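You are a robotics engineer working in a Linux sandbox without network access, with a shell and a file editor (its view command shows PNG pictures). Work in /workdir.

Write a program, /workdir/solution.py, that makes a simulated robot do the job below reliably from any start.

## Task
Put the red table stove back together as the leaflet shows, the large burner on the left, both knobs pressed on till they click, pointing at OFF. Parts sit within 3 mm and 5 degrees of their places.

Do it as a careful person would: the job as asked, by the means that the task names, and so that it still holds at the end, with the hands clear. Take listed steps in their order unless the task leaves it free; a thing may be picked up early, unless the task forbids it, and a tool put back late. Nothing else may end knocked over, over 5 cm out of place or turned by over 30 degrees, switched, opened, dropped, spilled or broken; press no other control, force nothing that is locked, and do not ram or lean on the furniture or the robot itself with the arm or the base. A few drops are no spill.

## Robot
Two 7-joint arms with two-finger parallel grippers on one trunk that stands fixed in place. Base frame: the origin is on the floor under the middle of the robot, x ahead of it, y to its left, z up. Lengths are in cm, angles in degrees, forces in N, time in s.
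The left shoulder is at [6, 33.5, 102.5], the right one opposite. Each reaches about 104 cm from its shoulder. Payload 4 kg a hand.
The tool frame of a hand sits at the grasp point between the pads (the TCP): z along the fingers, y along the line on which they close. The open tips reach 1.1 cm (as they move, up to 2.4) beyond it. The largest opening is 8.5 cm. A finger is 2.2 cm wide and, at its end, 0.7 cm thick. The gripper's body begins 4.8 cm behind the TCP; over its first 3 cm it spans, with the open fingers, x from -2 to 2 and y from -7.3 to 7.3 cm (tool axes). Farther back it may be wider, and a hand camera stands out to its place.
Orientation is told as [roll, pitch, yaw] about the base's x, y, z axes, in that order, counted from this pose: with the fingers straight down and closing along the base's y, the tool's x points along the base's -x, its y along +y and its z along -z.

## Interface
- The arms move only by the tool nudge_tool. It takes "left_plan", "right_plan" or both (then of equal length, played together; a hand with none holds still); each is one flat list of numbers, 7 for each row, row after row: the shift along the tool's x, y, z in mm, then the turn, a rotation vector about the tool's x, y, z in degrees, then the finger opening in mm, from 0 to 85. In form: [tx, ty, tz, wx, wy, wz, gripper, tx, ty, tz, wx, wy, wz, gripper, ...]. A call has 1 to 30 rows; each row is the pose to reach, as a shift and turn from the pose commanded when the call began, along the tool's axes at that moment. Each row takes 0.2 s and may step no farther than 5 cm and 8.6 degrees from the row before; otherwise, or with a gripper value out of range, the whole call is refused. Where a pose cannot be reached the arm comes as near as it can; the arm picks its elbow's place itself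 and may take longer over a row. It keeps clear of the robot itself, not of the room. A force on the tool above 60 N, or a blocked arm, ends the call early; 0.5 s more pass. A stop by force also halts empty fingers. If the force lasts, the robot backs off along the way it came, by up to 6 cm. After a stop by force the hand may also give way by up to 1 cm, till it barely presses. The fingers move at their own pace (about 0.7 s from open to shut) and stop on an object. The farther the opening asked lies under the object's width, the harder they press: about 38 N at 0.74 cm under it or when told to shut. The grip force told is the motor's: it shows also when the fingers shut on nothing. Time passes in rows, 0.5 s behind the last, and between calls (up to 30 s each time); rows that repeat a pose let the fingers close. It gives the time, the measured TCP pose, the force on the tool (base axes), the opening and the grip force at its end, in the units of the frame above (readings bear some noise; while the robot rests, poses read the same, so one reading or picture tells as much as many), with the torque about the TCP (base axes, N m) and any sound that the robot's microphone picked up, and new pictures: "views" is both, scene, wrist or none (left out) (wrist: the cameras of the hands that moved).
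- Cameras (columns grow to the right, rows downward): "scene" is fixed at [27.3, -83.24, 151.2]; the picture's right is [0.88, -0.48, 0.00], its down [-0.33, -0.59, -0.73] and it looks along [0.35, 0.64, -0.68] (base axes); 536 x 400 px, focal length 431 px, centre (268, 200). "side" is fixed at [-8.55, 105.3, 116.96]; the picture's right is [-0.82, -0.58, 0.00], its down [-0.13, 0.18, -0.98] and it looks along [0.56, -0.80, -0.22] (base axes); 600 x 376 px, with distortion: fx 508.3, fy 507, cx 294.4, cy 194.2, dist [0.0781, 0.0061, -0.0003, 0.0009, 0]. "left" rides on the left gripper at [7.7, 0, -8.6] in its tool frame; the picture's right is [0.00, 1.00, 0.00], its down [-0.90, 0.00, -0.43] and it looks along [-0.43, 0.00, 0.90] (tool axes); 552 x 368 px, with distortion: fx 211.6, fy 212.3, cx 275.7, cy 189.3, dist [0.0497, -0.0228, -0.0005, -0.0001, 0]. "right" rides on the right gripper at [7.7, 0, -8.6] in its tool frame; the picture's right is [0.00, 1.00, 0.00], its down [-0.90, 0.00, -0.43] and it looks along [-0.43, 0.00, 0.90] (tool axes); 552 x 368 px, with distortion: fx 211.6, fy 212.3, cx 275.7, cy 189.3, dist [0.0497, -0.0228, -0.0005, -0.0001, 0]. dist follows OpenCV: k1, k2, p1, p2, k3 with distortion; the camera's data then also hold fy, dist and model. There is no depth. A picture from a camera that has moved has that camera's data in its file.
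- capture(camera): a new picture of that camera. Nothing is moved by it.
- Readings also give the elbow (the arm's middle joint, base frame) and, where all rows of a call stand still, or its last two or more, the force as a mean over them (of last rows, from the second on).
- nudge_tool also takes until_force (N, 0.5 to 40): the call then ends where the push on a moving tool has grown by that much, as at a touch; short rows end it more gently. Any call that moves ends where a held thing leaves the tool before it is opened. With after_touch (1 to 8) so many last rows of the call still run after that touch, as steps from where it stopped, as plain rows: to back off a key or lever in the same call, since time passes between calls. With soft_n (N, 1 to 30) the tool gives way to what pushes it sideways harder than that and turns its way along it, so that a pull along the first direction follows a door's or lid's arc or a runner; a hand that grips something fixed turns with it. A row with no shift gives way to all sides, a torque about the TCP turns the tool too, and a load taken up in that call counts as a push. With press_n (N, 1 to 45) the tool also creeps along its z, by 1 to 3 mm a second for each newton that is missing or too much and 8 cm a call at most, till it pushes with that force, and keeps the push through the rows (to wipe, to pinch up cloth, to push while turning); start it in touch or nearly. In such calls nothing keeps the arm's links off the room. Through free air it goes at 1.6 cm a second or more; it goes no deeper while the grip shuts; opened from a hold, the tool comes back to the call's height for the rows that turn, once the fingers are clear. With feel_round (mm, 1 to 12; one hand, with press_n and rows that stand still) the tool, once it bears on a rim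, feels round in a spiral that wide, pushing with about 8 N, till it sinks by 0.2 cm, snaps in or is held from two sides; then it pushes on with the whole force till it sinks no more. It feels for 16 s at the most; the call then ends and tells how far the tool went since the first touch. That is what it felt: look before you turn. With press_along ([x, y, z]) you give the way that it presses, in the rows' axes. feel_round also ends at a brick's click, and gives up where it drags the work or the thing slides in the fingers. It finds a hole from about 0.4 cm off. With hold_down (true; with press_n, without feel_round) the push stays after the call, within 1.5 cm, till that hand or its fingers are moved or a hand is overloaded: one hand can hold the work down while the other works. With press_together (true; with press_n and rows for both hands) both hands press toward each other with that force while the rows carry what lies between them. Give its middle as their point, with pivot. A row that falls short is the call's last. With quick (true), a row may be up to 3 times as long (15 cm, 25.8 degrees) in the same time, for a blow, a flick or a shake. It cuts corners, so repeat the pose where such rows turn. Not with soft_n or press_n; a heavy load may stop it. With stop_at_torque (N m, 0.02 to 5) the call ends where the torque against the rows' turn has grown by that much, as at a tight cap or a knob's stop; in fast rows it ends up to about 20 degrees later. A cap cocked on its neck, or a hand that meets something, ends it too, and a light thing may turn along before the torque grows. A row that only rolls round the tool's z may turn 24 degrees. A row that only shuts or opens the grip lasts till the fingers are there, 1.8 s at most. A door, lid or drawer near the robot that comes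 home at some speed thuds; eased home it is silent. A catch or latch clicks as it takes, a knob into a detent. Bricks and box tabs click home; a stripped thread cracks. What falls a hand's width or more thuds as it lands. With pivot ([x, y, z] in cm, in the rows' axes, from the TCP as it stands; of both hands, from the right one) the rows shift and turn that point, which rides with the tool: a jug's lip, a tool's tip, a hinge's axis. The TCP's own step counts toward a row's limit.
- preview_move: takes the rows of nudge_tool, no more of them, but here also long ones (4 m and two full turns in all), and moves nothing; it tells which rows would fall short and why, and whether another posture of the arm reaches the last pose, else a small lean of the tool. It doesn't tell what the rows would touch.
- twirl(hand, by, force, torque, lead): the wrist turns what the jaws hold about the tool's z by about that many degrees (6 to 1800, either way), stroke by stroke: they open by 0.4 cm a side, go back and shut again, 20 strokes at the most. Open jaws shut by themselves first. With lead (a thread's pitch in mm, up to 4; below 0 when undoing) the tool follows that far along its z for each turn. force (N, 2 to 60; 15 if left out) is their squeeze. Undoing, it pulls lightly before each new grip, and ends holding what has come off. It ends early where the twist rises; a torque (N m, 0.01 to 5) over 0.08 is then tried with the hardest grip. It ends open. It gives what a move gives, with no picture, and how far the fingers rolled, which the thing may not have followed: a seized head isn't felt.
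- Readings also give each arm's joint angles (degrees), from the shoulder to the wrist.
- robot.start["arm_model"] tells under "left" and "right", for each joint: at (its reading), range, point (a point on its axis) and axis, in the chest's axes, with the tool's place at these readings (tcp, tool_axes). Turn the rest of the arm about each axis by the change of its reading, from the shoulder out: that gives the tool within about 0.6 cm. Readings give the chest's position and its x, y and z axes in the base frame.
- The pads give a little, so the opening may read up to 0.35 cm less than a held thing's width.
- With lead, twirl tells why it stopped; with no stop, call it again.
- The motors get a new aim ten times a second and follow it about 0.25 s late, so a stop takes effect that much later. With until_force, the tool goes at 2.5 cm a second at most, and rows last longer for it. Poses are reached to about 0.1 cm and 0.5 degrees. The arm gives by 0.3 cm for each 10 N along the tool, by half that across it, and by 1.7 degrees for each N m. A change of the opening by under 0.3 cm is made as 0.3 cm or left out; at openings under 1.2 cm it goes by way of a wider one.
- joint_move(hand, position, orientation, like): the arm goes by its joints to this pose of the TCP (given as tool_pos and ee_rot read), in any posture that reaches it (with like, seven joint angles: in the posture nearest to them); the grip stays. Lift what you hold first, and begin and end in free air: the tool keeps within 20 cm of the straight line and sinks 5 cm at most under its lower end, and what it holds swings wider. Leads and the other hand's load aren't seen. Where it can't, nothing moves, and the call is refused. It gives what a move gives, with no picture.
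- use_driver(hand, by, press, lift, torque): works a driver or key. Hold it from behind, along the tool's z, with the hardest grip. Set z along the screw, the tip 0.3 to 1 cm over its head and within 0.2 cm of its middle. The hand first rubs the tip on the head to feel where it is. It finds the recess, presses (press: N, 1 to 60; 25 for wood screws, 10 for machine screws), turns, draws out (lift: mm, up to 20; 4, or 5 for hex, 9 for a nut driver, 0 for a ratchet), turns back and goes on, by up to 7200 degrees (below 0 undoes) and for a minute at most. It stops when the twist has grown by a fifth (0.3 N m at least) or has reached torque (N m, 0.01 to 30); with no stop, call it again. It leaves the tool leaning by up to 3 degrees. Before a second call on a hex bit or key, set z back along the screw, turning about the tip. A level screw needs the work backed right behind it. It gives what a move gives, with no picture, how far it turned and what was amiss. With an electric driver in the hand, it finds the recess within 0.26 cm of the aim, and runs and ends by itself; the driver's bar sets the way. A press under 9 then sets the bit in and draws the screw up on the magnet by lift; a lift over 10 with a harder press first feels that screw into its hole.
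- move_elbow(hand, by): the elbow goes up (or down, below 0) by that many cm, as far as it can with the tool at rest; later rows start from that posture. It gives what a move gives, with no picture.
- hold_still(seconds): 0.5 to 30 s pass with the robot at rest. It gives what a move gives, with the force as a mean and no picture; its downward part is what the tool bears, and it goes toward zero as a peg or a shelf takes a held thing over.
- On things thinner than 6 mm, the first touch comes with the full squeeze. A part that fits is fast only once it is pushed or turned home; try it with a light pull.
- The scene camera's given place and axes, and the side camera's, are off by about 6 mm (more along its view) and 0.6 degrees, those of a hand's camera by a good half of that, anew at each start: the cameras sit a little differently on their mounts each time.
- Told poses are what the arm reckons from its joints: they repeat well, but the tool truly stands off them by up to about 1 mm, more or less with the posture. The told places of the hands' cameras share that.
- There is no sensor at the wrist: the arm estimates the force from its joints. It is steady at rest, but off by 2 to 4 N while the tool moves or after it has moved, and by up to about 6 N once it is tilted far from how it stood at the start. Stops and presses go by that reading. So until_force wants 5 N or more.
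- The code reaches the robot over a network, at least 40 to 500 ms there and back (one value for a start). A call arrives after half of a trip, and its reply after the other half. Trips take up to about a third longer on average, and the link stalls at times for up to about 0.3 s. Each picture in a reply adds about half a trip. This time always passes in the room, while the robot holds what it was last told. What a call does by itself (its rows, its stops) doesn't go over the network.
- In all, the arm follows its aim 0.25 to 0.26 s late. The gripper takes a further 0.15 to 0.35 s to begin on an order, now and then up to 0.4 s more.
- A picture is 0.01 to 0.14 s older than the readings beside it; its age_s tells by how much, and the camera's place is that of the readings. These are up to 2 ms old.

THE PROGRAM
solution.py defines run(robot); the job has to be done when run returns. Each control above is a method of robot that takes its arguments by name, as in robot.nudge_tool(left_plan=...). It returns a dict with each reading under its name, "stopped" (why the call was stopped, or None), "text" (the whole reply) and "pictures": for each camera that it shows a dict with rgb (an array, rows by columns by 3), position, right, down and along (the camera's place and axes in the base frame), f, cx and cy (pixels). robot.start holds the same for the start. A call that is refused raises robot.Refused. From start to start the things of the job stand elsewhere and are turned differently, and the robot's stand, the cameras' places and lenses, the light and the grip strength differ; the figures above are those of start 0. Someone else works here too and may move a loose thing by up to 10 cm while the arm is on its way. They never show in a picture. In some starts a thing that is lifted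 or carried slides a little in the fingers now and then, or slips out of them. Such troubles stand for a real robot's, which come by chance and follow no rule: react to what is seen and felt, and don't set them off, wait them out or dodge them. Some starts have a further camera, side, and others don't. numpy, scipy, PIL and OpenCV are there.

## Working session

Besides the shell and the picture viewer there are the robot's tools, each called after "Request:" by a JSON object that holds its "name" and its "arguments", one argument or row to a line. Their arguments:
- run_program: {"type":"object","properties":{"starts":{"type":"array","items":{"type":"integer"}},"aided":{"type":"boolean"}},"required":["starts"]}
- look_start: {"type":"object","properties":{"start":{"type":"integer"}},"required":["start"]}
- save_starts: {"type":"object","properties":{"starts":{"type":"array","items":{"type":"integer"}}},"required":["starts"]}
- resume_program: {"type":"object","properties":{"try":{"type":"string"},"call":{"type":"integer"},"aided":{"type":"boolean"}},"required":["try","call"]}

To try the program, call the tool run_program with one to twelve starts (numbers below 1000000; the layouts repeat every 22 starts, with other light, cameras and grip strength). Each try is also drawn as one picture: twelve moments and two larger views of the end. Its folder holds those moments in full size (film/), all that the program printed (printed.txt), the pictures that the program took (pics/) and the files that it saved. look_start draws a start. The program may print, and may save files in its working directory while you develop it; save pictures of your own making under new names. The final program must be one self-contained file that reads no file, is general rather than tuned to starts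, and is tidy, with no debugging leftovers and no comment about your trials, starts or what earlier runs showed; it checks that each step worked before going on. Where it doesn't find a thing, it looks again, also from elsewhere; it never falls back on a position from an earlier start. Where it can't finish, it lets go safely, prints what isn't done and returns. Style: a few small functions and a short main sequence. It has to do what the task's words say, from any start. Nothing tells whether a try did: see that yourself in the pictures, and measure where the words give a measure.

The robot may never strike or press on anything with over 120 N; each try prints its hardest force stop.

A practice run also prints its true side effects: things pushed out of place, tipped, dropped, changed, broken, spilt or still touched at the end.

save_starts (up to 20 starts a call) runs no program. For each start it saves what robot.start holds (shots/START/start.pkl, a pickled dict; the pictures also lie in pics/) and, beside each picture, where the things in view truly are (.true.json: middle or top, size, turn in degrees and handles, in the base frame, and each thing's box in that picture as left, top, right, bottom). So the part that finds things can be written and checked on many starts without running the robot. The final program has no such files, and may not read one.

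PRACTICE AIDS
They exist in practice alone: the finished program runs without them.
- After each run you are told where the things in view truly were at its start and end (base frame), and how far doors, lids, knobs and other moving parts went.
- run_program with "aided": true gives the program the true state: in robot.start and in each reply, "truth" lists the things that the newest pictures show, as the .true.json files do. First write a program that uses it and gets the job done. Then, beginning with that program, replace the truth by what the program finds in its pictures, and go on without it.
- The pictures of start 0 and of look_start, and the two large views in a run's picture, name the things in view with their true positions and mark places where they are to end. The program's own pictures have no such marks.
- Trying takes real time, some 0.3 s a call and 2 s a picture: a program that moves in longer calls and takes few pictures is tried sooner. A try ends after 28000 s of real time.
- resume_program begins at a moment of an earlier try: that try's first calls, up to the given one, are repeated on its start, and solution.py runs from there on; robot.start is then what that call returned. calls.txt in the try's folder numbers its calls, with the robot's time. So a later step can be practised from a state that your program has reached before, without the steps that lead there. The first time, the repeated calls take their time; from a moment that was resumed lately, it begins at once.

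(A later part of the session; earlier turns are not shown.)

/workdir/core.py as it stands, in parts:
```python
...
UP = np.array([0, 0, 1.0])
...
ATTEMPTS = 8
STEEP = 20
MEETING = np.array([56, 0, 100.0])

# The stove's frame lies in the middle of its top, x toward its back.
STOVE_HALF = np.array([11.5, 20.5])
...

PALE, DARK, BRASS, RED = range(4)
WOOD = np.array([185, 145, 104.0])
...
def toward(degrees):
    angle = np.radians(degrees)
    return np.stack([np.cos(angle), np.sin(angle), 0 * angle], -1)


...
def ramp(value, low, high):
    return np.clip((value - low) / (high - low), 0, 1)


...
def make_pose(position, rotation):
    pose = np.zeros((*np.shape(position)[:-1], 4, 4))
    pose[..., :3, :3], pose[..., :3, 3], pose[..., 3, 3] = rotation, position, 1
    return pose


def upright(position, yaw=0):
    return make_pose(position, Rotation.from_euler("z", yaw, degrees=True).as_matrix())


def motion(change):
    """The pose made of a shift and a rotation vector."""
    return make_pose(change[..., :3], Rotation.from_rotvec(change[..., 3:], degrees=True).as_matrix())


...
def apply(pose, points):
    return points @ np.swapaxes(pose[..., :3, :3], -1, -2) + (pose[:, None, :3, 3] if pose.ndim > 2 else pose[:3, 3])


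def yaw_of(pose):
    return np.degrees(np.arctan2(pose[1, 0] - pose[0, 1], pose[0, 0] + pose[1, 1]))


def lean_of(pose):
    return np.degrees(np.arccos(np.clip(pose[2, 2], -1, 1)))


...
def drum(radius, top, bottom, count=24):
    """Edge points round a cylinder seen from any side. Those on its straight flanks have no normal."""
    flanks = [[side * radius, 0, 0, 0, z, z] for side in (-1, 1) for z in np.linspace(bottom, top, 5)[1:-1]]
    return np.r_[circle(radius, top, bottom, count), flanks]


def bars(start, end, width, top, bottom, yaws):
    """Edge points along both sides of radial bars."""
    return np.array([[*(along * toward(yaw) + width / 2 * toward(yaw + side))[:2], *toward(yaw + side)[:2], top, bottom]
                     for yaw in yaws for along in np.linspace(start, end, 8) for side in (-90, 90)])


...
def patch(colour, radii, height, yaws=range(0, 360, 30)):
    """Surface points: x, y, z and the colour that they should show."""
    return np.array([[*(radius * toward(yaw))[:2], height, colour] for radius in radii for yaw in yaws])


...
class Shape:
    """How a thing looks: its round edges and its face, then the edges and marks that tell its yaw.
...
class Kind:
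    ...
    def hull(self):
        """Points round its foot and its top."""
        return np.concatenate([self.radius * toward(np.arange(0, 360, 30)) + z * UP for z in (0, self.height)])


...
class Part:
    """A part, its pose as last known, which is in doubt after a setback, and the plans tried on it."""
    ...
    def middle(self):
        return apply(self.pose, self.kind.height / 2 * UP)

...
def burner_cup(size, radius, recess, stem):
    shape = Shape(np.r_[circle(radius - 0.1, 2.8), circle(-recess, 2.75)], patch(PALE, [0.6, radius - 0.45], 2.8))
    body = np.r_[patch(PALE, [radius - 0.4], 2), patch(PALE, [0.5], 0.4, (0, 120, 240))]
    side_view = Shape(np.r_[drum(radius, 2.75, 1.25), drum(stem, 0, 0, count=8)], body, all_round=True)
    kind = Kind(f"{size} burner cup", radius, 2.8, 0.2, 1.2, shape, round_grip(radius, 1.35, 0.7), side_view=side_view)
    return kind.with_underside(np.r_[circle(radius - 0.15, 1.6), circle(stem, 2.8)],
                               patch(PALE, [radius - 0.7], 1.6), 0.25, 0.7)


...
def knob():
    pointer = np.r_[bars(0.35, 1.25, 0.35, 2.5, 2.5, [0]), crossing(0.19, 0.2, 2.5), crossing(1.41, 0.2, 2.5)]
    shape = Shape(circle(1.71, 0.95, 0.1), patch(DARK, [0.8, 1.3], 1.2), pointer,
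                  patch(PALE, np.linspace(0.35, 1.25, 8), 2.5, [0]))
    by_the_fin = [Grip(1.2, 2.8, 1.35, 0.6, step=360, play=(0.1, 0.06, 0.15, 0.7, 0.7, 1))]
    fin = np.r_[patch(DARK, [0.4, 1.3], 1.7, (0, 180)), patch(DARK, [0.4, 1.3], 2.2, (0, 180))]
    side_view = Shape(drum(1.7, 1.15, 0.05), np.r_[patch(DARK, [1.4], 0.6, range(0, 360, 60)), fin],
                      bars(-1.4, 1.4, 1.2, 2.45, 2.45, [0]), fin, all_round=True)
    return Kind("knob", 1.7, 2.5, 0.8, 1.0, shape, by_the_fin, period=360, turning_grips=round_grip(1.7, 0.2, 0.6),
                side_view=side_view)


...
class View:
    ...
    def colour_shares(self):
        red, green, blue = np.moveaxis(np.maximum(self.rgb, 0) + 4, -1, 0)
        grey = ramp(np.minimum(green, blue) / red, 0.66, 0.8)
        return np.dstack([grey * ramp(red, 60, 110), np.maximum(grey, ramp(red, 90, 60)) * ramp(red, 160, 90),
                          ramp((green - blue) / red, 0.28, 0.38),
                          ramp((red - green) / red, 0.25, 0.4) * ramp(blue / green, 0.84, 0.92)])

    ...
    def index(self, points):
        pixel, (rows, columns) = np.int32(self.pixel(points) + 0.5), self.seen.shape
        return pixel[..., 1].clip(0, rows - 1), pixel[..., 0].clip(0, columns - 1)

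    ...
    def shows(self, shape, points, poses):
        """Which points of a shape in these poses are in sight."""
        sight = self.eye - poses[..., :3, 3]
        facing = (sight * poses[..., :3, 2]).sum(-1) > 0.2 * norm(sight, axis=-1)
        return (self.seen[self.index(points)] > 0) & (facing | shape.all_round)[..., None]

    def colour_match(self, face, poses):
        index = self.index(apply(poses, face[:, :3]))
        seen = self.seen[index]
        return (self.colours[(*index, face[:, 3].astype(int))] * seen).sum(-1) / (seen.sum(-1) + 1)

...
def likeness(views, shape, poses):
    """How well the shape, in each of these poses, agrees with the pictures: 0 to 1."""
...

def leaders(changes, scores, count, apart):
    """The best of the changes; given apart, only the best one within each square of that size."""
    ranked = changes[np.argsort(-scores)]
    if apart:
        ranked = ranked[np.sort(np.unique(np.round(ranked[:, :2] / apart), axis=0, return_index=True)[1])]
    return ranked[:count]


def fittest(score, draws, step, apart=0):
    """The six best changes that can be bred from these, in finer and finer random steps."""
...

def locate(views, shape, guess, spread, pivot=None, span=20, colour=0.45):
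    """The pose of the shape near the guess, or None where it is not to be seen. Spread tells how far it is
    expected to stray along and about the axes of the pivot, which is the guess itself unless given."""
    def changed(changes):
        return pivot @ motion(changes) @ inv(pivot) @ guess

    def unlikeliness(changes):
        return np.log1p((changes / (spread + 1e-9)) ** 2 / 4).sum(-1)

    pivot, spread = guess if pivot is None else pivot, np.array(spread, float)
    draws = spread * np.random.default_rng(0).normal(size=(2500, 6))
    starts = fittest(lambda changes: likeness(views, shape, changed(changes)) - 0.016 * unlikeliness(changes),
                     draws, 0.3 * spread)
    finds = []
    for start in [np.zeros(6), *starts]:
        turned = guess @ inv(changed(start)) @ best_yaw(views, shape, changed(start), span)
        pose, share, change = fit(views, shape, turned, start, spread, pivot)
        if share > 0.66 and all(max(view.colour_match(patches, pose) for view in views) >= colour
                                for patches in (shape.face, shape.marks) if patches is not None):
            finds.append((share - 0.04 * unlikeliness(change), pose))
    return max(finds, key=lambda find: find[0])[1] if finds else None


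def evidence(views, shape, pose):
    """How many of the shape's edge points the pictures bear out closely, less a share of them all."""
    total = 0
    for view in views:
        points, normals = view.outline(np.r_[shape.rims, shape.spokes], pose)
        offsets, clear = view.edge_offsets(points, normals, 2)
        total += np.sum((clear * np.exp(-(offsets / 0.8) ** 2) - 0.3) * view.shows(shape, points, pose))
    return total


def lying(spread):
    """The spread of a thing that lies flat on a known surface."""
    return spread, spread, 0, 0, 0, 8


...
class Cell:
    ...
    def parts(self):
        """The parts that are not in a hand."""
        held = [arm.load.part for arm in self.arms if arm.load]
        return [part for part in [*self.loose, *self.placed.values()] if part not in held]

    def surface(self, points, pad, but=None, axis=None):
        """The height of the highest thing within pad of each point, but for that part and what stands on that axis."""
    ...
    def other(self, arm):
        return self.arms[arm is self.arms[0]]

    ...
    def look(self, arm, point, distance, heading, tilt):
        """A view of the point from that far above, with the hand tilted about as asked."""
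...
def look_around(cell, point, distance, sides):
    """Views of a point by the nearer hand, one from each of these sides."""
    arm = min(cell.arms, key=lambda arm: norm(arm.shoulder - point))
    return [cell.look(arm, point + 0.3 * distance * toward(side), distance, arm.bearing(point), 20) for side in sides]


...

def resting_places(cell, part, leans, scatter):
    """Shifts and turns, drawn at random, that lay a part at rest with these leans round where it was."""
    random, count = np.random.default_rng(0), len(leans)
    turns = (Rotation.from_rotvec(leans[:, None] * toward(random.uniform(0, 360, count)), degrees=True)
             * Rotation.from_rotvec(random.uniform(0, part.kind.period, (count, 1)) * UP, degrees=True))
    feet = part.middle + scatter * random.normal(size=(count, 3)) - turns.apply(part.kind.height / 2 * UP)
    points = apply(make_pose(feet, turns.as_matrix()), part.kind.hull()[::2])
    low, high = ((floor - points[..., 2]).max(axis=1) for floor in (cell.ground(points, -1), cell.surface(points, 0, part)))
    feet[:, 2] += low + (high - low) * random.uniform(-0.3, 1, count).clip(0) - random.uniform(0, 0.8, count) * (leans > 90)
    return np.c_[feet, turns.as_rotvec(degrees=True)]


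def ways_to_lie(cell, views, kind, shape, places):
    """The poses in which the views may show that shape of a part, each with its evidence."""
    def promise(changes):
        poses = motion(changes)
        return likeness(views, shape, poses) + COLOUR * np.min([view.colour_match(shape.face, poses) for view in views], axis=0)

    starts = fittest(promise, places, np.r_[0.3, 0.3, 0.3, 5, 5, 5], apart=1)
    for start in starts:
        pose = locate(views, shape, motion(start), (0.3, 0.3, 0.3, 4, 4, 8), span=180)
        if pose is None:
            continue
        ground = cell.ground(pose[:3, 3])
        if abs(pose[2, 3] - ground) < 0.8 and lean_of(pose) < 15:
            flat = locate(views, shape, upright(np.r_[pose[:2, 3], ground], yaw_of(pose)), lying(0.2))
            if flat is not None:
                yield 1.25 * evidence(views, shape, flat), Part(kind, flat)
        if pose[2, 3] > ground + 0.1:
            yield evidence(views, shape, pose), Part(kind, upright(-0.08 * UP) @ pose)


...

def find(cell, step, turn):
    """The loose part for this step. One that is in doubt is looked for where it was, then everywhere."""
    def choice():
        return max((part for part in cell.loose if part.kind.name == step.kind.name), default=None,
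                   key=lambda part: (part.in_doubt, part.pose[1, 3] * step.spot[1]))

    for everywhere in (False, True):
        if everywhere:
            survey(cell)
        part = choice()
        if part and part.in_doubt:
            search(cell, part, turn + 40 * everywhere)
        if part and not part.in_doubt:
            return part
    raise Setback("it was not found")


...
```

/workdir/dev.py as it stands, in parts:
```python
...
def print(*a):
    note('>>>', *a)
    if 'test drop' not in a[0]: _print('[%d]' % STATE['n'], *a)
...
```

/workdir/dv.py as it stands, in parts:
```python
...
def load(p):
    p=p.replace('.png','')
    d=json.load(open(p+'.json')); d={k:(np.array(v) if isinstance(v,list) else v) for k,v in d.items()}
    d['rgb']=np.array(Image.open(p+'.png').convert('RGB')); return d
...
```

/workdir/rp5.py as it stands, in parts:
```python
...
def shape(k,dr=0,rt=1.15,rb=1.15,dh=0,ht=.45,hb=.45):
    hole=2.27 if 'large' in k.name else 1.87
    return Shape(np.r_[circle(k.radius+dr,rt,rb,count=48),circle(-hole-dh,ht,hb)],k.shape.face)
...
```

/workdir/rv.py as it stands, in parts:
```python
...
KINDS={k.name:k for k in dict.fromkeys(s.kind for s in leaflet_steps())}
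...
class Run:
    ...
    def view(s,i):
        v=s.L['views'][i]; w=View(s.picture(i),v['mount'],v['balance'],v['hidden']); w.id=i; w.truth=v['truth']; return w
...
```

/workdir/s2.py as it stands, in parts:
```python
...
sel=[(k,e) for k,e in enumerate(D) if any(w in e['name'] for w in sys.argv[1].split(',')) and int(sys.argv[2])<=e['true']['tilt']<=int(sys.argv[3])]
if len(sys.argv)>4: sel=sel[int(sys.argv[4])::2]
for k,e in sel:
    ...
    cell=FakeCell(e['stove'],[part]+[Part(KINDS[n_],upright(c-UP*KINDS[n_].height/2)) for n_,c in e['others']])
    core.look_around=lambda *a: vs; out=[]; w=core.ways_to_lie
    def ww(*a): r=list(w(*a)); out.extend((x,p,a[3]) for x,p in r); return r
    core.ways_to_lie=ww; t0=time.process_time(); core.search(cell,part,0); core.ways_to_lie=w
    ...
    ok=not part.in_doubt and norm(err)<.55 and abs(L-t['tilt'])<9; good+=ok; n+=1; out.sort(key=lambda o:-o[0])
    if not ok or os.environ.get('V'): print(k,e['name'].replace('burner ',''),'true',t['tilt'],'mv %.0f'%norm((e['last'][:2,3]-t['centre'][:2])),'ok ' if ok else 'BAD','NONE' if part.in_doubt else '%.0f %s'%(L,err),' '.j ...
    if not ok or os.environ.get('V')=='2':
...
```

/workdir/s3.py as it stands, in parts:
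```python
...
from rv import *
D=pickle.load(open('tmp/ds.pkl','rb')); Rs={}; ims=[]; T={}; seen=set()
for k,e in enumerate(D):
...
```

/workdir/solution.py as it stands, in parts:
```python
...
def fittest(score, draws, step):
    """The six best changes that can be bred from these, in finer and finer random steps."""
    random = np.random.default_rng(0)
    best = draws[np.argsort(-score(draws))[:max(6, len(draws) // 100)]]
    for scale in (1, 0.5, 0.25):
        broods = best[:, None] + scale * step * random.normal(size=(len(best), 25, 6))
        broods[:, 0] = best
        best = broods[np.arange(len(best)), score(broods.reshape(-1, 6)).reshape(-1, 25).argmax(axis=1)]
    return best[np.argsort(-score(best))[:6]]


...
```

View /workdir/tmp/a.png

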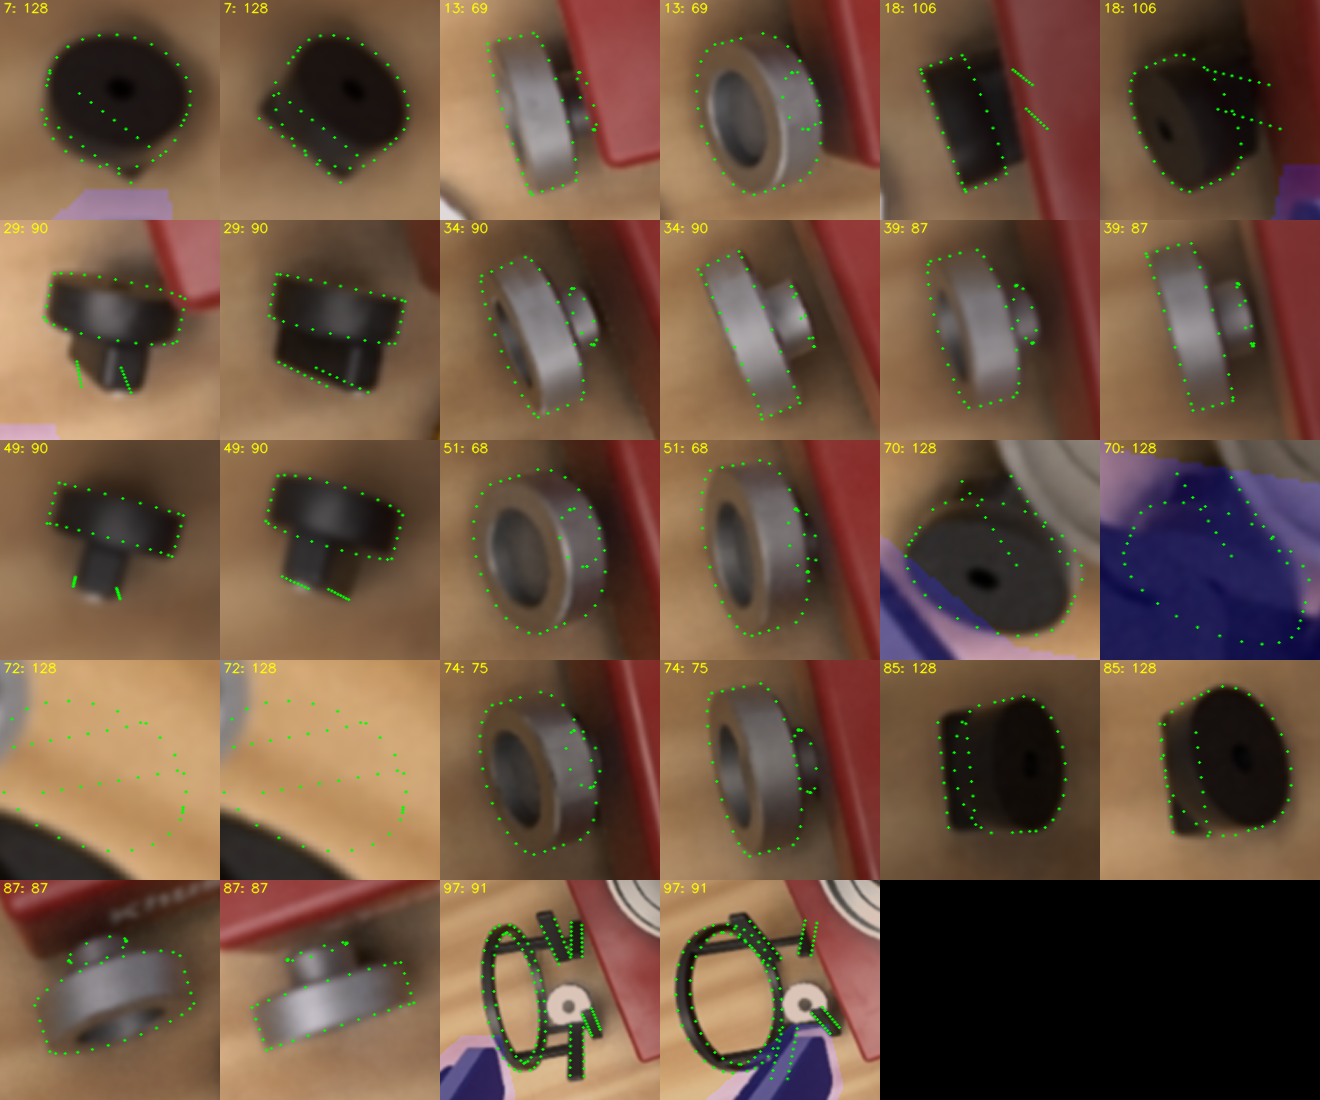

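```bash
cd /workdir && cat > s4.py <<'E'
"""tunes the sampling stage for side views"""
from rv import *
import time
class FakeCell(Cell):
    def __init__(s,stove,loose): s.arms=[]; s.stove=stove; s.loose=loose; s.placed={}; s.leaflet=None
D=pickle.load(open('tmp/ds.pkl','rb')); Rs={}; C=[]
for k,e in enumerate(D):
    t=e['true']; kind=KINDS[e['name']]
    if not(kind.side_view and 50<t['tilt']<170) or k in (70,72,73,50): continue
    R=Rs[e['run']]=Rs.get(e['run']) or Run(e['run']); vs=[R.view(i) for i in e['views']]; c=np.array(t['centre'])
    if sum(v.seen[v.index(c)] for v in vs)<2: continue
    last=e['last'].copy(); d=last[:2,3]-c[:2]; last[:2,3]=c[:2]+d/norm(d)*min(max(norm(d),4),7)
    part=Part(kind,last,True); cell=FakeCell(e['stove'],[part]+[Part(KINDS[n_],upright(c_-UP*KINDS[n_].height/2)) for n_,c_ in e['others']])
    C.append((k,t,c,vs,part,cell,resting_places(cell,part,np.linspace(60,135,40000),5)))
def trial(w,scales,count,brood,pre):
    res='';t0=time.process_time()
    for k,t,c,vs,part,cell,places in C:
        kind=part.kind; sh=kind.side_view; halo=patch(sh.face[0,3],[kind.radius+0.9],0,range(0,360,45))
        def contrast(ch):
            P=motion(ch); H=upright(apply(P,kind.height/2*UP[None])[:,0])
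            return np.mean([v.colour_match(sh.face,P)-v.colour_match(halo,H) for v in vs],0)
        score=lambda ch: likeness(vs,sh,motion(ch))+w*contrast(ch)
        if pre: places=leaders(places,contrast(places),pre,0)
        rng=np.random.default_rng(0); step=np.r_[0.3,0.3,0.3,5,5,5]
        best=leaders(places,score(places),count,0)
        for s in scales:
            b=best[:,None]+s*step*rng.normal(size=(len(best),brood,6)); b[:,0]=best
            best=b[np.arange(len(best)),score(b.reshape(-1,6)).reshape(-1,brood).argmax(1)]
        best=leaders(best,score(best),6,0.5); P=motion(best)
        ok=[norm(apply(p,UP*kind.height/2)-c)<.6 and abs(lean_of(p)-t['tilt'])<10 for p in P]
        res+=str(ok.index(True)) if any(ok) else '-'
    print(w,scales,count,brood,pre,res,'%.1fs'%((time.process_time()-t0)/len(C)),flush=True)
print([(k,t['tilt']) for k,t,*_ in C])
for a in eval(sys.argv[1]): trial(*a)
E
export OMP_NUM_THREADS=1 OPENBLAS_NUM_THREADS=1; python3 s4.py "[(0.3,(1,.5,.25),400,25,0),(0.3,(2,1.4,1,.7,.5,.3),200,25,4000),(0.15,(2,1.4,1,.7,.5,.3),200,25,4000)]" > tmp/o0 2>&1 & python3 s4.py "[(0.5,(2,1.4,1,.7,.5,.3),200,25,4000),(0.3,(2,1.5,1,1,.7,.7,.5,.3),100,25,2000),(0.3,(2,1.5,1,1,.7,.7,.5,.3),200,12,0)]" > tmp/o1 2>&1; wait; cat tmp/o0 tmp/o1
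```

```text
[(7, 128), (13, 69), (18, 106), (29, 90), (34, 90), (39, 87), (40, 87), (49, 90), (51, 68), (52, 68), (74, 75), (75, 75), (85, 128), (86, 128), (87, 87), (97, 91), (98, 91)]
0.3 (1, 0.5, 0.25) 400 25 0 2-10000100--010-0 7.5s
0.3 (2, 1.4, 1, 0.7, 0.5, 0.3) 200 25 4000 0--0010-00--11000 4.5s
0.15 (2, 1.4, 1, 0.7, 0.5, 0.3) 200 25 4000 02-0010000--00000 4.4s
[(7, 128), (13, 69), (18, 106), (29, 90), (34, 90), (39, 87), (40, 87), (49, 90), (51, 68), (52, 68), (74, 75), (75, 75), (85, 128), (86, 128), (87, 87), (97, 91), (98, 91)]
0.5 (2, 1.4, 1, 0.7, 0.5, 0.3) 200 25 4000 0-1-021000--10000 4.2s
0.3 (2, 1.5, 1, 1, 0.7, 0.7, 0.5, 0.3) 100 25 2000 0--0011100--0-000 3.0s
0.3 (2, 1.5, 1, 1, 0.7, 0.7, 0.5, 0.3) 200 12 0 03-0010100--00010 6.6s
```

```bash
cd /workdir && python3 - <<'E'
s=open('core.py').read()
def rep(a,b,n=1):
    global s
    assert s.count(a)==n,(a,s.count(a)); s=s.replace(a,b)
rep("PALE, DARK, BRASS, RED = range(4)","PALE, DARK, BRASS, RED, GREY = range(5)")
rep("ramp(blue / green, 0.84, 0.92)])","ramp(blue / green, 0.84, 0.92), grey])")
rep("np.r_[patch(PALE, [radius - 0.4], 2), patch(PALE, [0.5], 0.4, (0, 120, 240))]","np.r_[patch(GREY, [radius - 0.7], 1.8), patch(GREY, [0.5], 0.4, (0, 120, 240))]")
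a=s.index('def leaders'); b=s.index('def locate(')
s=s[:a]+'''def fittest(score, draws, step, scales=(1, 0.5, 0.25), brood=25):
    """The best changes that can be bred from these, in finer and finer random steps; the very best first."""
    random = np.random.default_rng(0)
    best = draws[np.argsort(-score(draws))[:max(6, len(draws) // 200)]]
    for scale in scales:
        broods = best[:, None] + scale * step * random.normal(size=(len(best), brood, 6))
        broods[:, 0] = best
        best = broods[np.arange(len(best)), score(broods.reshape(-1, 6)).reshape(-1, brood).argmax(axis=1)]
    return best[np.argsort(-score(best))]


'''+s[b:]
rep("len(draws) // 200)]]","len(draws) // 100)]]")
rep("for start in [np.zeros(6), *starts]:","for start in [np.zeros(6), *starts[:6]]:")
a=s.index('def ways_to_lie'); b=s.index('def find(')
s=s[:a]+'''def likely_poses(views, kind, shape, places):
    """A few poses near these places in which the shape fits the edges and its colour stands out."""
    def promise(changes):
        poses = motion(changes)
        middles = upright(poses[:, :3, 3] + kind.height / 2 * poses[:, :3, 2])
        contrast = np.mean([view.colour_match(shape.face, poses) - view.colour_match(halo, middles) for view in views], 0)
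        return likeness(views, shape, poses) + 0.15 * contrast

    halo = patch(shape.face[0, 3], [kind.radius + 0.9], 0, range(0, 360, 45))
    best = fittest(promise, places, np.r_[0.3, 0.3, 0.3, 5, 5, 5], (2, 1.5, 1, 1, 0.7, 0.5, 0.3), brood=12)
    return motion(best[np.sort(np.unique(best[:, :3].round(), axis=0, return_index=True)[1])[:8]])


def ways_to_lie(cell, views, kind, shape, places):
    """The poses in which the views may show that shape of a part, each with its evidence."""
    for start in likely_poses(views, kind, shape, places):
        pose = locate(views, shape, start, (0.25, 0.25, 0.25, 4, 4, 8), span=180)
        if pose is None:
            continue
        ground = cell.ground(pose[:3, 3])
        if abs(pose[2, 3] - ground) < 0.8 and lean_of(pose) < 15:
            flat = locate(views, shape, upright(np.r_[pose[:2, 3], ground], yaw_of(pose)), lying(0.2))
            if flat is not None:
                yield 1.25 * evidence(views, shape, flat), Part(kind, flat)
        if pose[2, 3] > ground + 0.1:
            yield evidence(views, shape, pose), Part(kind, upright(-0.08 * UP) @ pose)


def ways_seen(cell, views, part):
    """The ways in which the views may show a part that was last known near here, each with its evidence."""
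    face_up = np.r_[resting_places(cell, part, np.zeros(12000), 4), resting_places(cell, part, np.linspace(2, 80, 18000), 2.5)]
    for kind in filter(None, (part.kind, part.kind.other_side)):
        yield from ways_to_lie(cell, views, kind, kind.shape, face_up)
        if kind.side_view:
            yield from ways_to_lie(cell, views, kind, kind.side_view, resting_places(cell, part, np.linspace(60, 135, 30000), 5))


def views_from_outside(cell, part, turn):
    """Three views of where a part is thought to be, from the side that is away from the stove."""
    x, y, _ = apply(inv(cell.stove), part.middle)
    outward = yaw_of(cell.stove) + (90 * np.sign(y) if abs(y) - STOVE_HALF[1] > -x - STOVE_HALF[0] else 180)
    point = np.r_[part.middle[:2], cell.ground(part.middle) + part.kind.height]
    return look_around(cell, point, 17 + part.kind.radius, outward + turn + np.array([-70, 0, 70]))


def search(cell, part, turn):
    """Looks for a part round where it was. Where it is not plainly seen, the best guess gets a second look."""
    guess, twins = part, [other for other in cell.parts() if other.kind.name == part.kind.name and other is not part]
    for enough, more in ((20, 0), (9.5, -turn)):
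        ways = [(weight, way) for weight, way in ways_seen(cell, views_from_outside(cell, guess, turn + more), guess)
                if all(norm(way.middle - twin.middle) > 1.5 for twin in twins)]
        weight, guess = max(ways, key=lambda find: find[0], default=(0, None))
        if weight > enough:
            part.kind, part.pose, part.in_doubt = guess.kind, guess.pose, False
        if not 6 < weight <= enough:
            return


'''+s[b:]
rep('''    """How many of the shape's edge points the pictures bear out closely, less a share of them all."""''','''    """How many of the shape's edge points a picture bears out closely, on average, less a share of them all."""''')
rep('''view.shows(shape, points, pose))
    return total
''','''view.shows(shape, points, pose))
    return total / len(views)
''')
open('core.py','w').write(s)
E
sed -i 's/a\/len(vs)/a/' s2.py; sed -i "s/core.look_around=lambda \*a: vs; out=\[\]; w=core.ways_to_lie/core.look_around=lambda *a: (out.clear(),vs)[1]; out=[]; w=core.ways_to_lie/; s/^if len(sys.argv)>4/sel=[(k,e) for k,e in sel if k not in (70,72,73)]\nif len(sys.argv)>4/" s2.py
export OMP_NUM_THREADS=1 OPENBLAS_NUM_THREADS=1; V=1 python3 s2.py knob,cup,support,cap,bezel 50 170 0 > tmp/o0 2>&1 & V=1 python3 s2.py knob,cup,support,cap,bezel 50 170 1 > tmp/o1 2>&1; wait; cat tmp/o0 tmp/o1
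```

```text
Still running in the background as job /tmp/bash_jobs.1000/59070eabb83f (pid 6679).
```

```bash
cd /workdir && cat tmp/o0 tmp/o1
```

```text
3 large cap true 156 mv 6 ok  158 [-0.01  0.18 -0.16] 34D22* 33D22* 33D23* 32D26* 31D21* 23s
7 knob true 128 mv 5 ok  130 [-0.05  0.07 -0.22] 10S130* 9S149 8S130* 8S52* 7S134* 30s
13 large cup true 69 mv 0 ok  71 [-0.    0.08 -0.24] 12S71* 8D80 7S144 7U72 7U81 68s
29 knob true 90 mv 3 BAD 89 [-0.28 -0.12 -1.3 ] 12S89 12S88* 12S88* 10S88* 9U8* 34s
34 large cup true 90 mv 2 ok  90 [ 0.03  0.17 -0.14] 13S90* 10U68* 9S140 8S125 7S137 98s
40 large cup true 87 mv 2 ok  87 [ 0.23  0.11 -0.26] 11S87* 11S88* 9D78* 6D79* 96s
50 knob true 90 mv 14 BAD NONE 8S87* 8S53* 7S100* 7S129 7S131 47s
52 large cup true 68 mv 1 ok  70 [ 0.04  0.09 -0.07] 12S70* 11S71* 11S70* 10S70* 9S69* 102s
75 large cup true 75 mv 1 BAD NONE 5D79* 2U79 100s
86 knob true 128 mv 4 BAD 50 [-0.16 -1.02  0.59] 11S50 10S129* 10S57 9S61 8S143* 49s
97 large pan support true 91 mv 15 BAD NONE  38s
6 of 11
6 bezel true 65 mv 0 BAD 0 [-6.56 -5.44 -1.69] 12U0 10U10 9U20 9U39 8U1 56s
18 knob true 106 mv 4 BAD NONE  31s
39 large cup true 87 mv 2 ok  88 [ 0.21  0.06 -0.36] 11S88* 10D82* 7S133 7D84* 7S145 104s
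49 knob true 90 mv 4 BAD 105 [ 0.32 -0.1  -0.33] 16S105* 15S106* 15S90* 12S45* 11S133* 47s
51 large cup true 68 mv 1 ok  69 [ 0.06  0.07 -0.11] 12S69* 11S111 7S131* 5S120* 94s
61 large cap true 90 mv 3 BAD 89 [-0.04 -0.21 -1.25] 13D91 12D93* 12D92* 11D89 11D92* 63s
74 large cup true 75 mv 1 ok  77 [ 0.03  0.09 -0.04] 15S77* 15S76* 8S73* 102s
85 knob true 128 mv 4 ok  129 [ 0.   -0.05 -0.19] 14S129* 11S129* 9S51 8S130* 7S106* 48s
87 large cup true 87 mv 1 BAD 99 [ 0.13  0.32 -0.55] 13D81* 12D85* 12S90* 6U86* 5D87 98s
98 large pan support true 91 mv 15 BAD NONE  39s
4 of 10
```

```bash
cd /workdir && python3 - <<'E'
s=open('core.py').read()
def rep(a,b,n=1):
    global s
    assert s.count(a)==n,(a,s.count(a)); s=s.replace(a,b)
a=s.index('def resting_places'); b=s.index('def likely_poses')
s=s[:a]+'''def corners(kind, shape):
    """The points that a part may rest on while it shows that shape."""
    edges = np.r_[shape.rims, shape.spokes][::3]
    return np.r_[edges[:, [0, 1, 4]], edges[:, [0, 1, 5]]] if shape.all_round else kind.hull()[::2]


def lifts_to_rest(cell, part, points):
    """How far these points of a part have to rise to rest on the ground, and on what else lies there."""
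    return [(floor - points[..., 2]).max(axis=-1) for floor in (cell.ground(points, -1), cell.surface(points, 0, part))]


def resting_places(cell, part, solid, leans, scatter):
    """Shifts and turns, drawn at random, that lay a part's solid at rest with these leans round where it was."""
    random, count = np.random.default_rng(0), len(leans)
    turns = (Rotation.from_rotvec(leans[:, None] * toward(random.uniform(0, 360, count)), degrees=True)
             * Rotation.from_rotvec(random.uniform(0, part.kind.period, (count, 1)) * UP, degrees=True))
    feet = part.middle + scatter * random.normal(size=(count, 3)) - turns.apply(part.kind.height / 2 * UP)
    low, high = lifts_to_rest(cell, part, apply(make_pose(feet, turns.as_matrix()), solid))
    feet[:, 2] += low + (high - low) * random.uniform(-0.3, 1, count).clip(0)
    return np.c_[feet, turns.as_rotvec(degrees=True)]


'''+s[b:]
a=s.index('def ways_to_lie'); b=s.index('def views_from_outside')
s=s[:a]+'''def ways_to_lie(cell, views, part, kind, shape, leans):
    """The poses, leaning about so, in which the views may show that shape of a part, each with its evidence."""
    solid = corners(kind, shape)
    scatter = np.where((leans > 0) & (leans < 60), 2.5, 4 + 0.4 * kind.radius)[:, None]
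    for start in likely_poses(views, kind, shape, resting_places(cell, part, solid, leans, scatter)):
        pose = locate(views, shape, start, (0.25, 0.25, 0.15, 4, 4, 8), span=180, draws=800)
        if pose is None or not leans.min() - 3 < lean_of(pose) < leans.max() + 8:
            continue
        ground = cell.ground(pose[:3, 3])
        if abs(pose[2, 3] - ground) < 0.8 and lean_of(pose) < 15:
            flat = locate(views, shape, upright(np.r_[pose[:2, 3], ground], yaw_of(pose)), lying(0.2), draws=800)
            if flat is not None:
                yield 1.25 * evidence(views, shape, flat), Part(kind, flat)
        low, high = lifts_to_rest(cell, part, apply(pose, solid))
        if pose[2, 3] > ground + 0.1 and low < 0.5 and high > -0.6:
            yield evidence(views, shape, pose), Part(kind, upright(max(low, -0.08) * UP) @ pose)


def likeliest_way(cell, views, part, guess):
    """How the views most likely show a part near the guess, face up or else on its side, and the evidence for it."""
    kinds = [kind for kind in (part.kind, part.kind.other_side) if kind]
    twins = [other for other in cell.parts() if other.kind.name == part.kind.name and other is not part]
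    best = 0, None
    for shapes, leans in (([kind.shape for kind in kinds], np.linspace(-55, 80, 30000).clip(0)),
                          ([kind.side_view for kind in kinds], np.linspace(60, 135, 30000))):
        for kind, shape in zip(kinds, shapes):
            ...
    return best


'''+s[b:]
# the guess is the part itself: its pose moves with the best guess, and goes back if that is not borne out
a=s.index('def likeliest_way'); b=s.index('def views_from_outside')
s=s[:a]+'''def likeliest_way(cell, views, part):
    """How the views most likely show a part near where it is thought to be, and the evidence for it."""
    def likeliest(finds):
        others = [(weight, way) for weight, way in finds if all(norm(way.middle - twin.middle) > 1.5 for twin in twins)]
        return max(others, key=lambda find: find[0], default=(0, part))

    kinds = [kind for kind in (part.kind, part.kind.other_side) if kind]
    twins = [other for other in cell.parts() if other.kind.name == part.kind.name and other is not part]
    face_up, toppled = np.linspace(-55, 80, 30000).clip(0), np.linspace(60, 135, 30000)
    finds = [find for kind in kinds for find in ways_to_lie(cell, views, part, kind, kind.shape, face_up)]
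    for kind in kinds:
        if kind.side_view and likeliest(finds)[0] < PLAINLY_SEEN:
            finds += ways_to_lie(cell, views, part, kind, kind.side_view, toppled)
    return likeliest(finds)


'''+s[b:]
a=s.index('def search('); b=s.index('def find(')
s=s[:a]+'''def search(cell, part, turn):
    """Looks for a part round where it was. Where it is not plainly seen, the best guess gets a second look."""
    last_known = part.kind, part.pose
    for enough, side in ((PLAINLY_SEEN, turn), (PLAINLY_SEEN / 2, 15 - turn / 2)):
        weight, way = likeliest_way(cell, views_from_outside(cell, part, side), part)
        part.kind, part.pose, part.in_doubt = way.kind, way.pose, weight < enough
        if not PLAINLY_SEEN / 3 < weight < enough:
            break
    if part.in_doubt:
        part.kind, part.pose = last_known


'''+s[b:]
rep("STEEP = 20\n","STEEP = 20\nPLAINLY_SEEN = 19\n")
rep("span=20, colour=0.45):","span=20, colour=0.45, draws=2500):")
rep('''    draws = spread * np.random.default_rng(0).normal(size=(2500, 6))
''','')
rep('''                     draws, 0.3 * spread)''','''                     spread * np.random.default_rng(0).normal(size=(draws, 6)), 0.3 * spread)''')
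open('core.py','w').write(s)
E
sed -i 's/(x,p,a\[3\])/(x,p,a[4])/' s2.py
export OMP_NUM_THREADS=1 OPENBLAS_NUM_THREADS=1; V=1 python3 s2.py knob,cup,support,cap,bezel 50 170 0 > tmp/o0 2>&1 & V=1 python3 s2.py knob,cup,support,cap,bezel 50 170 1 > tmp/o1 2>&1; wait; cat tmp/o0 tmp/o1
```

```text
3 large cap true 156 mv 6 ok  155 [0.   0.18 0.17] 34D25* 32D23* 29D20* 28U21* 28D21* 15s
7 knob true 128 mv 5 BAD NONE  14s
13 large cup true 69 mv 0 ok  70 [ 0.02  0.09 -0.04] 13S70* 55s
29 knob true 90 mv 3 ok  90 [-0.05 -0.03 -0.07] 12S90* 10U10* 8U0* 7S68* 4S100* 29s
34 large cup true 90 mv 2 ok  90 [ 0.01  0.17 -0.04] 13S90* 12S91* 11U68* 10S89* 6D84* 73s
40 large cup true 87 mv 2 ok  87 [ 0.22  0.11 -0.01] 12S87* 12S88* 12S88* 9D78* 8D79* 84s
50 knob true 90 mv 14 BAD NONE 5S134* 22s
52 large cup true 68 mv 1 BAD 110 [0.07 1.2  0.35] 13S110 12S70* 10S70* 10S70* 7S67* 63s
75 large cup true 75 mv 1 ok  77 [0.04 0.06 0.06] 13S77* 12S75* 5U76 67s
86 knob true 128 mv 4 BAD 119 [0.1  0.07 0.2 ] 10S119* 9S58 9S126* 7S105* 39s
97 large pan support true 91 mv 15 BAD NONE  39s
6 of 11
6 bezel true 65 mv 0 BAD 0 [-6.57 -5.44 -1.69] 11U0 10U15 10D0 9D37 9U2 39s
18 knob true 106 mv 4 ok  106 [-0.11  0.14  0.1 ] 12S106* 28s
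39 large cup true 87 mv 2 ok  88 [ 0.19  0.09 -0.18] 13S88* 12S88* 12S88* 11S89* 6D83* 76s
49 knob true 90 mv 4 ok  92 [ 0.2  -0.   -0.01] 16S92* 16S106* 14S89* 41s
51 large cup true 68 mv 1 ok  70 [0.1  0.09 0.07] 12S70* 11S111 6D79 5S131* 4D77 82s
61 large cap true 90 mv 3 BAD NONE 9U65* 5D82* 1U54 50s
74 large cup true 75 mv 1 ok  76 [0.04 0.07 0.01] 13S76* 12S76* 12S76* 2U74 78s
85 knob true 128 mv 4 BAD NONE 6S107* 36s
87 large cup true 87 mv 1 BAD 99 [ 0.12  0.29 -0.02] 14D81* 3D84 75s
98 large pan support true 91 mv 15 ok  91 [-0.1   0.12 -0.07] 30S91* 36s
6 of 10
```

```bash
cd /workdir && cat > s5.py <<'E'
from rv import *
import os
class FakeCell(Cell):
    def __init__(s,stove,loose): s.arms=[]; s.stove=stove; s.loose=loose; s.placed={}; s.leaflet=None
D=pickle.load(open('tmp/ds.pkl','rb'))
for k in map(int,sys.argv[1:]):
    e=D[k]; t=e['true']; R=Run(e['run']); vs=[R.view(i) for i in e['views']]; kind=KINDS[e['name']]; part=Part(kind,e['last'],True); c=np.array(t['centre'])
    cell=FakeCell(e['stove'],[part]+[Part(KINDS[n_],upright(c_-UP*KINDS[n_].height/2)) for n_,c_ in e['others']])
    sh=kind.side_view; solid=corners(kind,sh); pl=resting_places(cell,part,solid,np.linspace(60,135,30000),4+.4*kind.radius)
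    P=motion(pl); mid=P[:,:3,3]+kind.height/2*P[:,:3,2]; near=(norm(mid[:,:2]-c[:2],axis=1)<1.5)&(abs(np.degrees(np.arccos(P[:,2,2]))-t['tilt'])<10)
    print(k,t['tilt'],'near',near.sum(),'dz',np.percentile(mid[near,2]-c[2],[10,50,90]) if near.any() else '')
    for st in likely_poses(vs,kind,sh,pl)[:5]:
        p=locate(vs,sh,st,(.25,.25,.15,4,4,8),span=180,draws=800)
        print('  ',apply(st,UP*kind.height/2)-c,'%.0f like %.2f'%(lean_of(st),likeness(vs,sh,st[None])[0]),'->',None if p is None else (apply(p,UP*kind.height/2)-c,round(lean_of(p)),np.array(lifts_to_rest(cell,part,apply(p,solid))),round(evidence(vs,sh,p))))
E
python3 s5.py 7 85 86 97 | sed 's/array//g'
```

```text
7 128 near 179 dz [0.19 0.46 0.72]
   [-0.08  0.02 -0.43] 139 like 0.53 -> (([-0.13,  0.09, -0.37]), 136, ([0.65, 0.65]), 9)
   [ 0.53 -0.66  0.57] 50 like 0.50 -> (([ 0.44, -0.66,  0.58]), 47, ([0.21, 0.21]), 8)
   [-0.16  0.08 -0.62] 132 like 0.47 -> (([-0.2 ,  0.06, -0.54]), 131, ([1.12, 1.12]), 6)
   [-0.12 -0.39 -0.51] 151 like 0.46 -> None
   [ 0.56 -0.08 -0.51] 137 like 0.41 -> None
85 128 near 243 dz [0.21 0.45 0.72]
   [ 0.04 -0.   -0.08] 138 like 0.47 -> (([ 0.02, -0.02, -0.15]), 136, ([0.23, 0.23]), 11)
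   [-0.14 -0.83  0.8 ] 42 like 0.44 -> (([-0.15, -0.83,  0.74]), 42, ([0.05, 0.05]), 7)
   [-0.37 -0.37 -1.4 ] 147 like 0.37 -> None
   [ 0.82 -0.4  -1.65] 136 like 0.39 -> None
   [ 0.06 -0.47 -0.53] 44 like 0.35 -> None
86 128 near 243 dz [0.21 0.45 0.72]
   [-0.14 -1.05  0.58] 55 like 0.61 -> (([-0.13, -1.02,  0.62]), 54, ([0.24, 0.24]), 13)
   [-0.01 -0.1  -0.24] 138 like 0.59 -> (([-0.02, -0.03, -0.25]), 138, ([0.46, 0.46]), 11)
   [-0.32 -0.18  0.01] 130 like 0.56 -> (([-0.31, -0.15, -0.03]), 129, ([0.43, 0.43]), 7)
   [-0.02 -0.97  0.58] 49 like 0.55 -> (([-0.05, -0.97,  0.58]), 51, ([0.26, 0.26]), 10)
   [ 0.06  0.07 -0.3 ] 117 like 0.54 -> (([ 0.06,  0.09, -0.17]), 119, ([0.46, 0.46]), 9)
97 91 near 23 dz [0.65 1.92 3.95]
   [ 19.37 -17.55  -0.2 ] 78 like 0.27 -> None
   [ 19.31 -17.99   0.29] 78 like 0.28 -> None
   [  3.12 -15.64   6.07] 35 like 0.22 -> None
   [ 13.95 -22.55   5.37] 102 like 0.22 -> None
   [ 15.49 -21.83   1.51] 108 like 0.19 -> None
```

```bash
cd /workdir && python3 - <<'E'
s=open('core.py').read()
def rep(a,b,n=1):
    global s
    assert s.count(a)==n,(a,s.count(a)); s=s.replace(a,b)
rep('''    side_view = Shape(drum(1.7, 1.15, 0.05), np.r_[patch(DARK, [1.4], 0.6, range(0, 360, 60)), fin],
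                      bars(-1.4, 1.4, 1.2, 2.45, 2.45, [0]), fin, all_round=True)
''','''    side_view = Shape(np.r_[drum(1.7, 1.15, 0.05), bars(-1.45, 1.45, 1.15, 2.45, 2.45, [0])],
                      np.r_[patch(DARK, [1.4], 0.6, range(0, 360, 60)), fin], all_round=True)
''')
rep('''    edges = np.r_[shape.rims, shape.spokes][::3]
    return np.r_[edges[:, [0, 1, 4]], edges[:, [0, 1, 5]]] if shape.all_round else kind.hull()[::2]
''','''    edges = np.r_[shape.rims, shape.spokes]
    points = np.r_[edges[:, [0, 1, 4]], edges[:, [0, 1, 5]]] if shape.all_round else kind.hull()
    directions = np.concatenate([toward(np.arange(15, 360, 45)) + z * UP for z in (-2, -0.5, 0.5, 2)])
    return points[np.unique((points @ directions.T).argmax(axis=0))]
''')
rep('''def likely_poses(views, kind, shape, places):
    """A few poses near these places in which the shape fits the edges and its colour stands out."""''','''def likely_poses(cell, views, kind, shape, places):
    """A few poses near these places, not sunk in the ground, where the shape fits the edges and its colour stands out."""''')
rep('''        return likeness(views, shape, poses) + 0.15 * contrast
''','''        sunk = cell.ground(middles[:, :3, 3], -1) - apply(poses, corners(kind, shape))[..., 2].min(axis=1)
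        return likeness(views, shape, poses) + 0.15 * contrast - 0.5 * np.maximum(sunk - 0.1, 0)
''')
rep("in likely_poses(views,","in likely_poses(cell, views,")
rep("resting_places(cell, part, solid, leans, scatter)):","resting_places(cell, part, solid, leans, scatter)):")
rep("random.uniform(-0.3, 1, count).clip(0)","random.uniform(-0.6, 1, count).clip(0)")
open('core.py','w').write(s)
E
sed -i 's/likely_poses(vs/likely_poses(cell,vs/' s5.py
export OMP_NUM_THREADS=1 OPENBLAS_NUM_THREADS=1; V=1 python3 s2.py knob,support 50 170 0 > tmp/o0 2>&1 & V=1 python3 s2.py knob,support 50 170 1 > tmp/o1 2>&1; wait; cat tmp/o0 tmp/o1
```

```text
7 knob true 128 mv 5 BAD NONE 9S131* 6S57* 6S61 5S134* 23s
18 knob true 106 mv 4 ok  107 [-0.05  0.11  0.03] 11S107* 25s
50 knob true 90 mv 14 BAD NONE 6S116 6U3* 17s
85 knob true 128 mv 4 ok  130 [ 0.06 -0.06  0.17] 13S130* 11S126* 10S130* 43s
97 large pan support true 91 mv 15 BAD NONE  34s
2 of 5
29 knob true 90 mv 3 ok  88 [-0.07 -0.01 -0.05] 10S88* 9U10* 9S92* 8S81* 8S82* 25s
49 knob true 90 mv 4 ok  92 [ 0.2  -0.   -0.09] 16S92* 13S92* 11S59* 10U17* 9U87* 45s
86 knob true 128 mv 4 BAD NONE 7S66 5S108* 5S112* 5S126* 44s
98 large pan support true 91 mv 15 ok  91 [-0.11  0.09 -0.02] 29S91* 35s
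3 of 4
```

```bash
cd /workdir && python3 - <<'E'
s=open('core.py').read()
def rep(a,b,n=1):
    global s
    assert s.count(a)==n,(a,s.count(a)); s=s.replace(a,b)
rep('''        others = [(weight, way) for weight, way in finds if all(norm(way.middle - twin.middle) > 1.5 for twin in twins)]
        return max(others, key=lambda find: find[0], default=(0, part))
''','''        new = [(weight, way) for weight, way in finds if all(norm(way.middle - other.middle) > 1.3 for other in others)]
        return max(new, key=lambda find: find[0], default=(0, part))
''')
rep('''    twins = [other for other in cell.parts() if other.kind.name == part.kind.name and other is not part]
''','''    others = [other for other in cell.parts()
              if other is not part and (other in cell.loose or other.kind.name == part.kind.name)]
''')
rep("PLAINLY_SEEN = 19\n","PLAINLY_SEEN, FAIRLY_SEEN, HARDLY_SEEN = 19, 8.5, 5.5\n")
rep("(PLAINLY_SEEN / 2, 15","(FAIRLY_SEEN, 15")
rep("if not PLAINLY_SEEN / 3 <","if not HARDLY_SEEN <")
open('core.py','w').write(s)
E
sed -i "s/for a,p,sh in out\[:5\]/for a,p,sh in ([o for o in out if norm(o[1].middle-t['centre'])<1 and o[1].kind is out[0][1].kind][:1]+[o for o in out if not(norm(o[1].middle-t['centre'])<1 and o[1].kind is out[0][1].kind)][:1])/; s/'NONE' if part.in_doubt else '%.0f %s'%(L,err)/'NONE' if part.in_doubt else '' if ok else '%.0f %s'%(L,err)/" s2.py
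export OMP_NUM_THREADS=1 OPENBLAS_NUM_THREADS=1; (for i in 0 1; do (V=1 python3 s2.py ring,cup,crown,cap,support,bezel,knob 0 49 $i; V=1 python3 s2.py ring,cup,crown,cap,support,bezel,knob 171 180 $i) > tmp/o$i 2>&1 & done; wait); cat tmp/o0 tmp/o1 | sed 's/ true//; s/large/L/; s/small/S/; s/  */ /g' | paste - - | cut -c1-150
```

```text
Still running in the background as job /tmp/bash_jobs.1000/84e3a4069082 (pid 6923).
```

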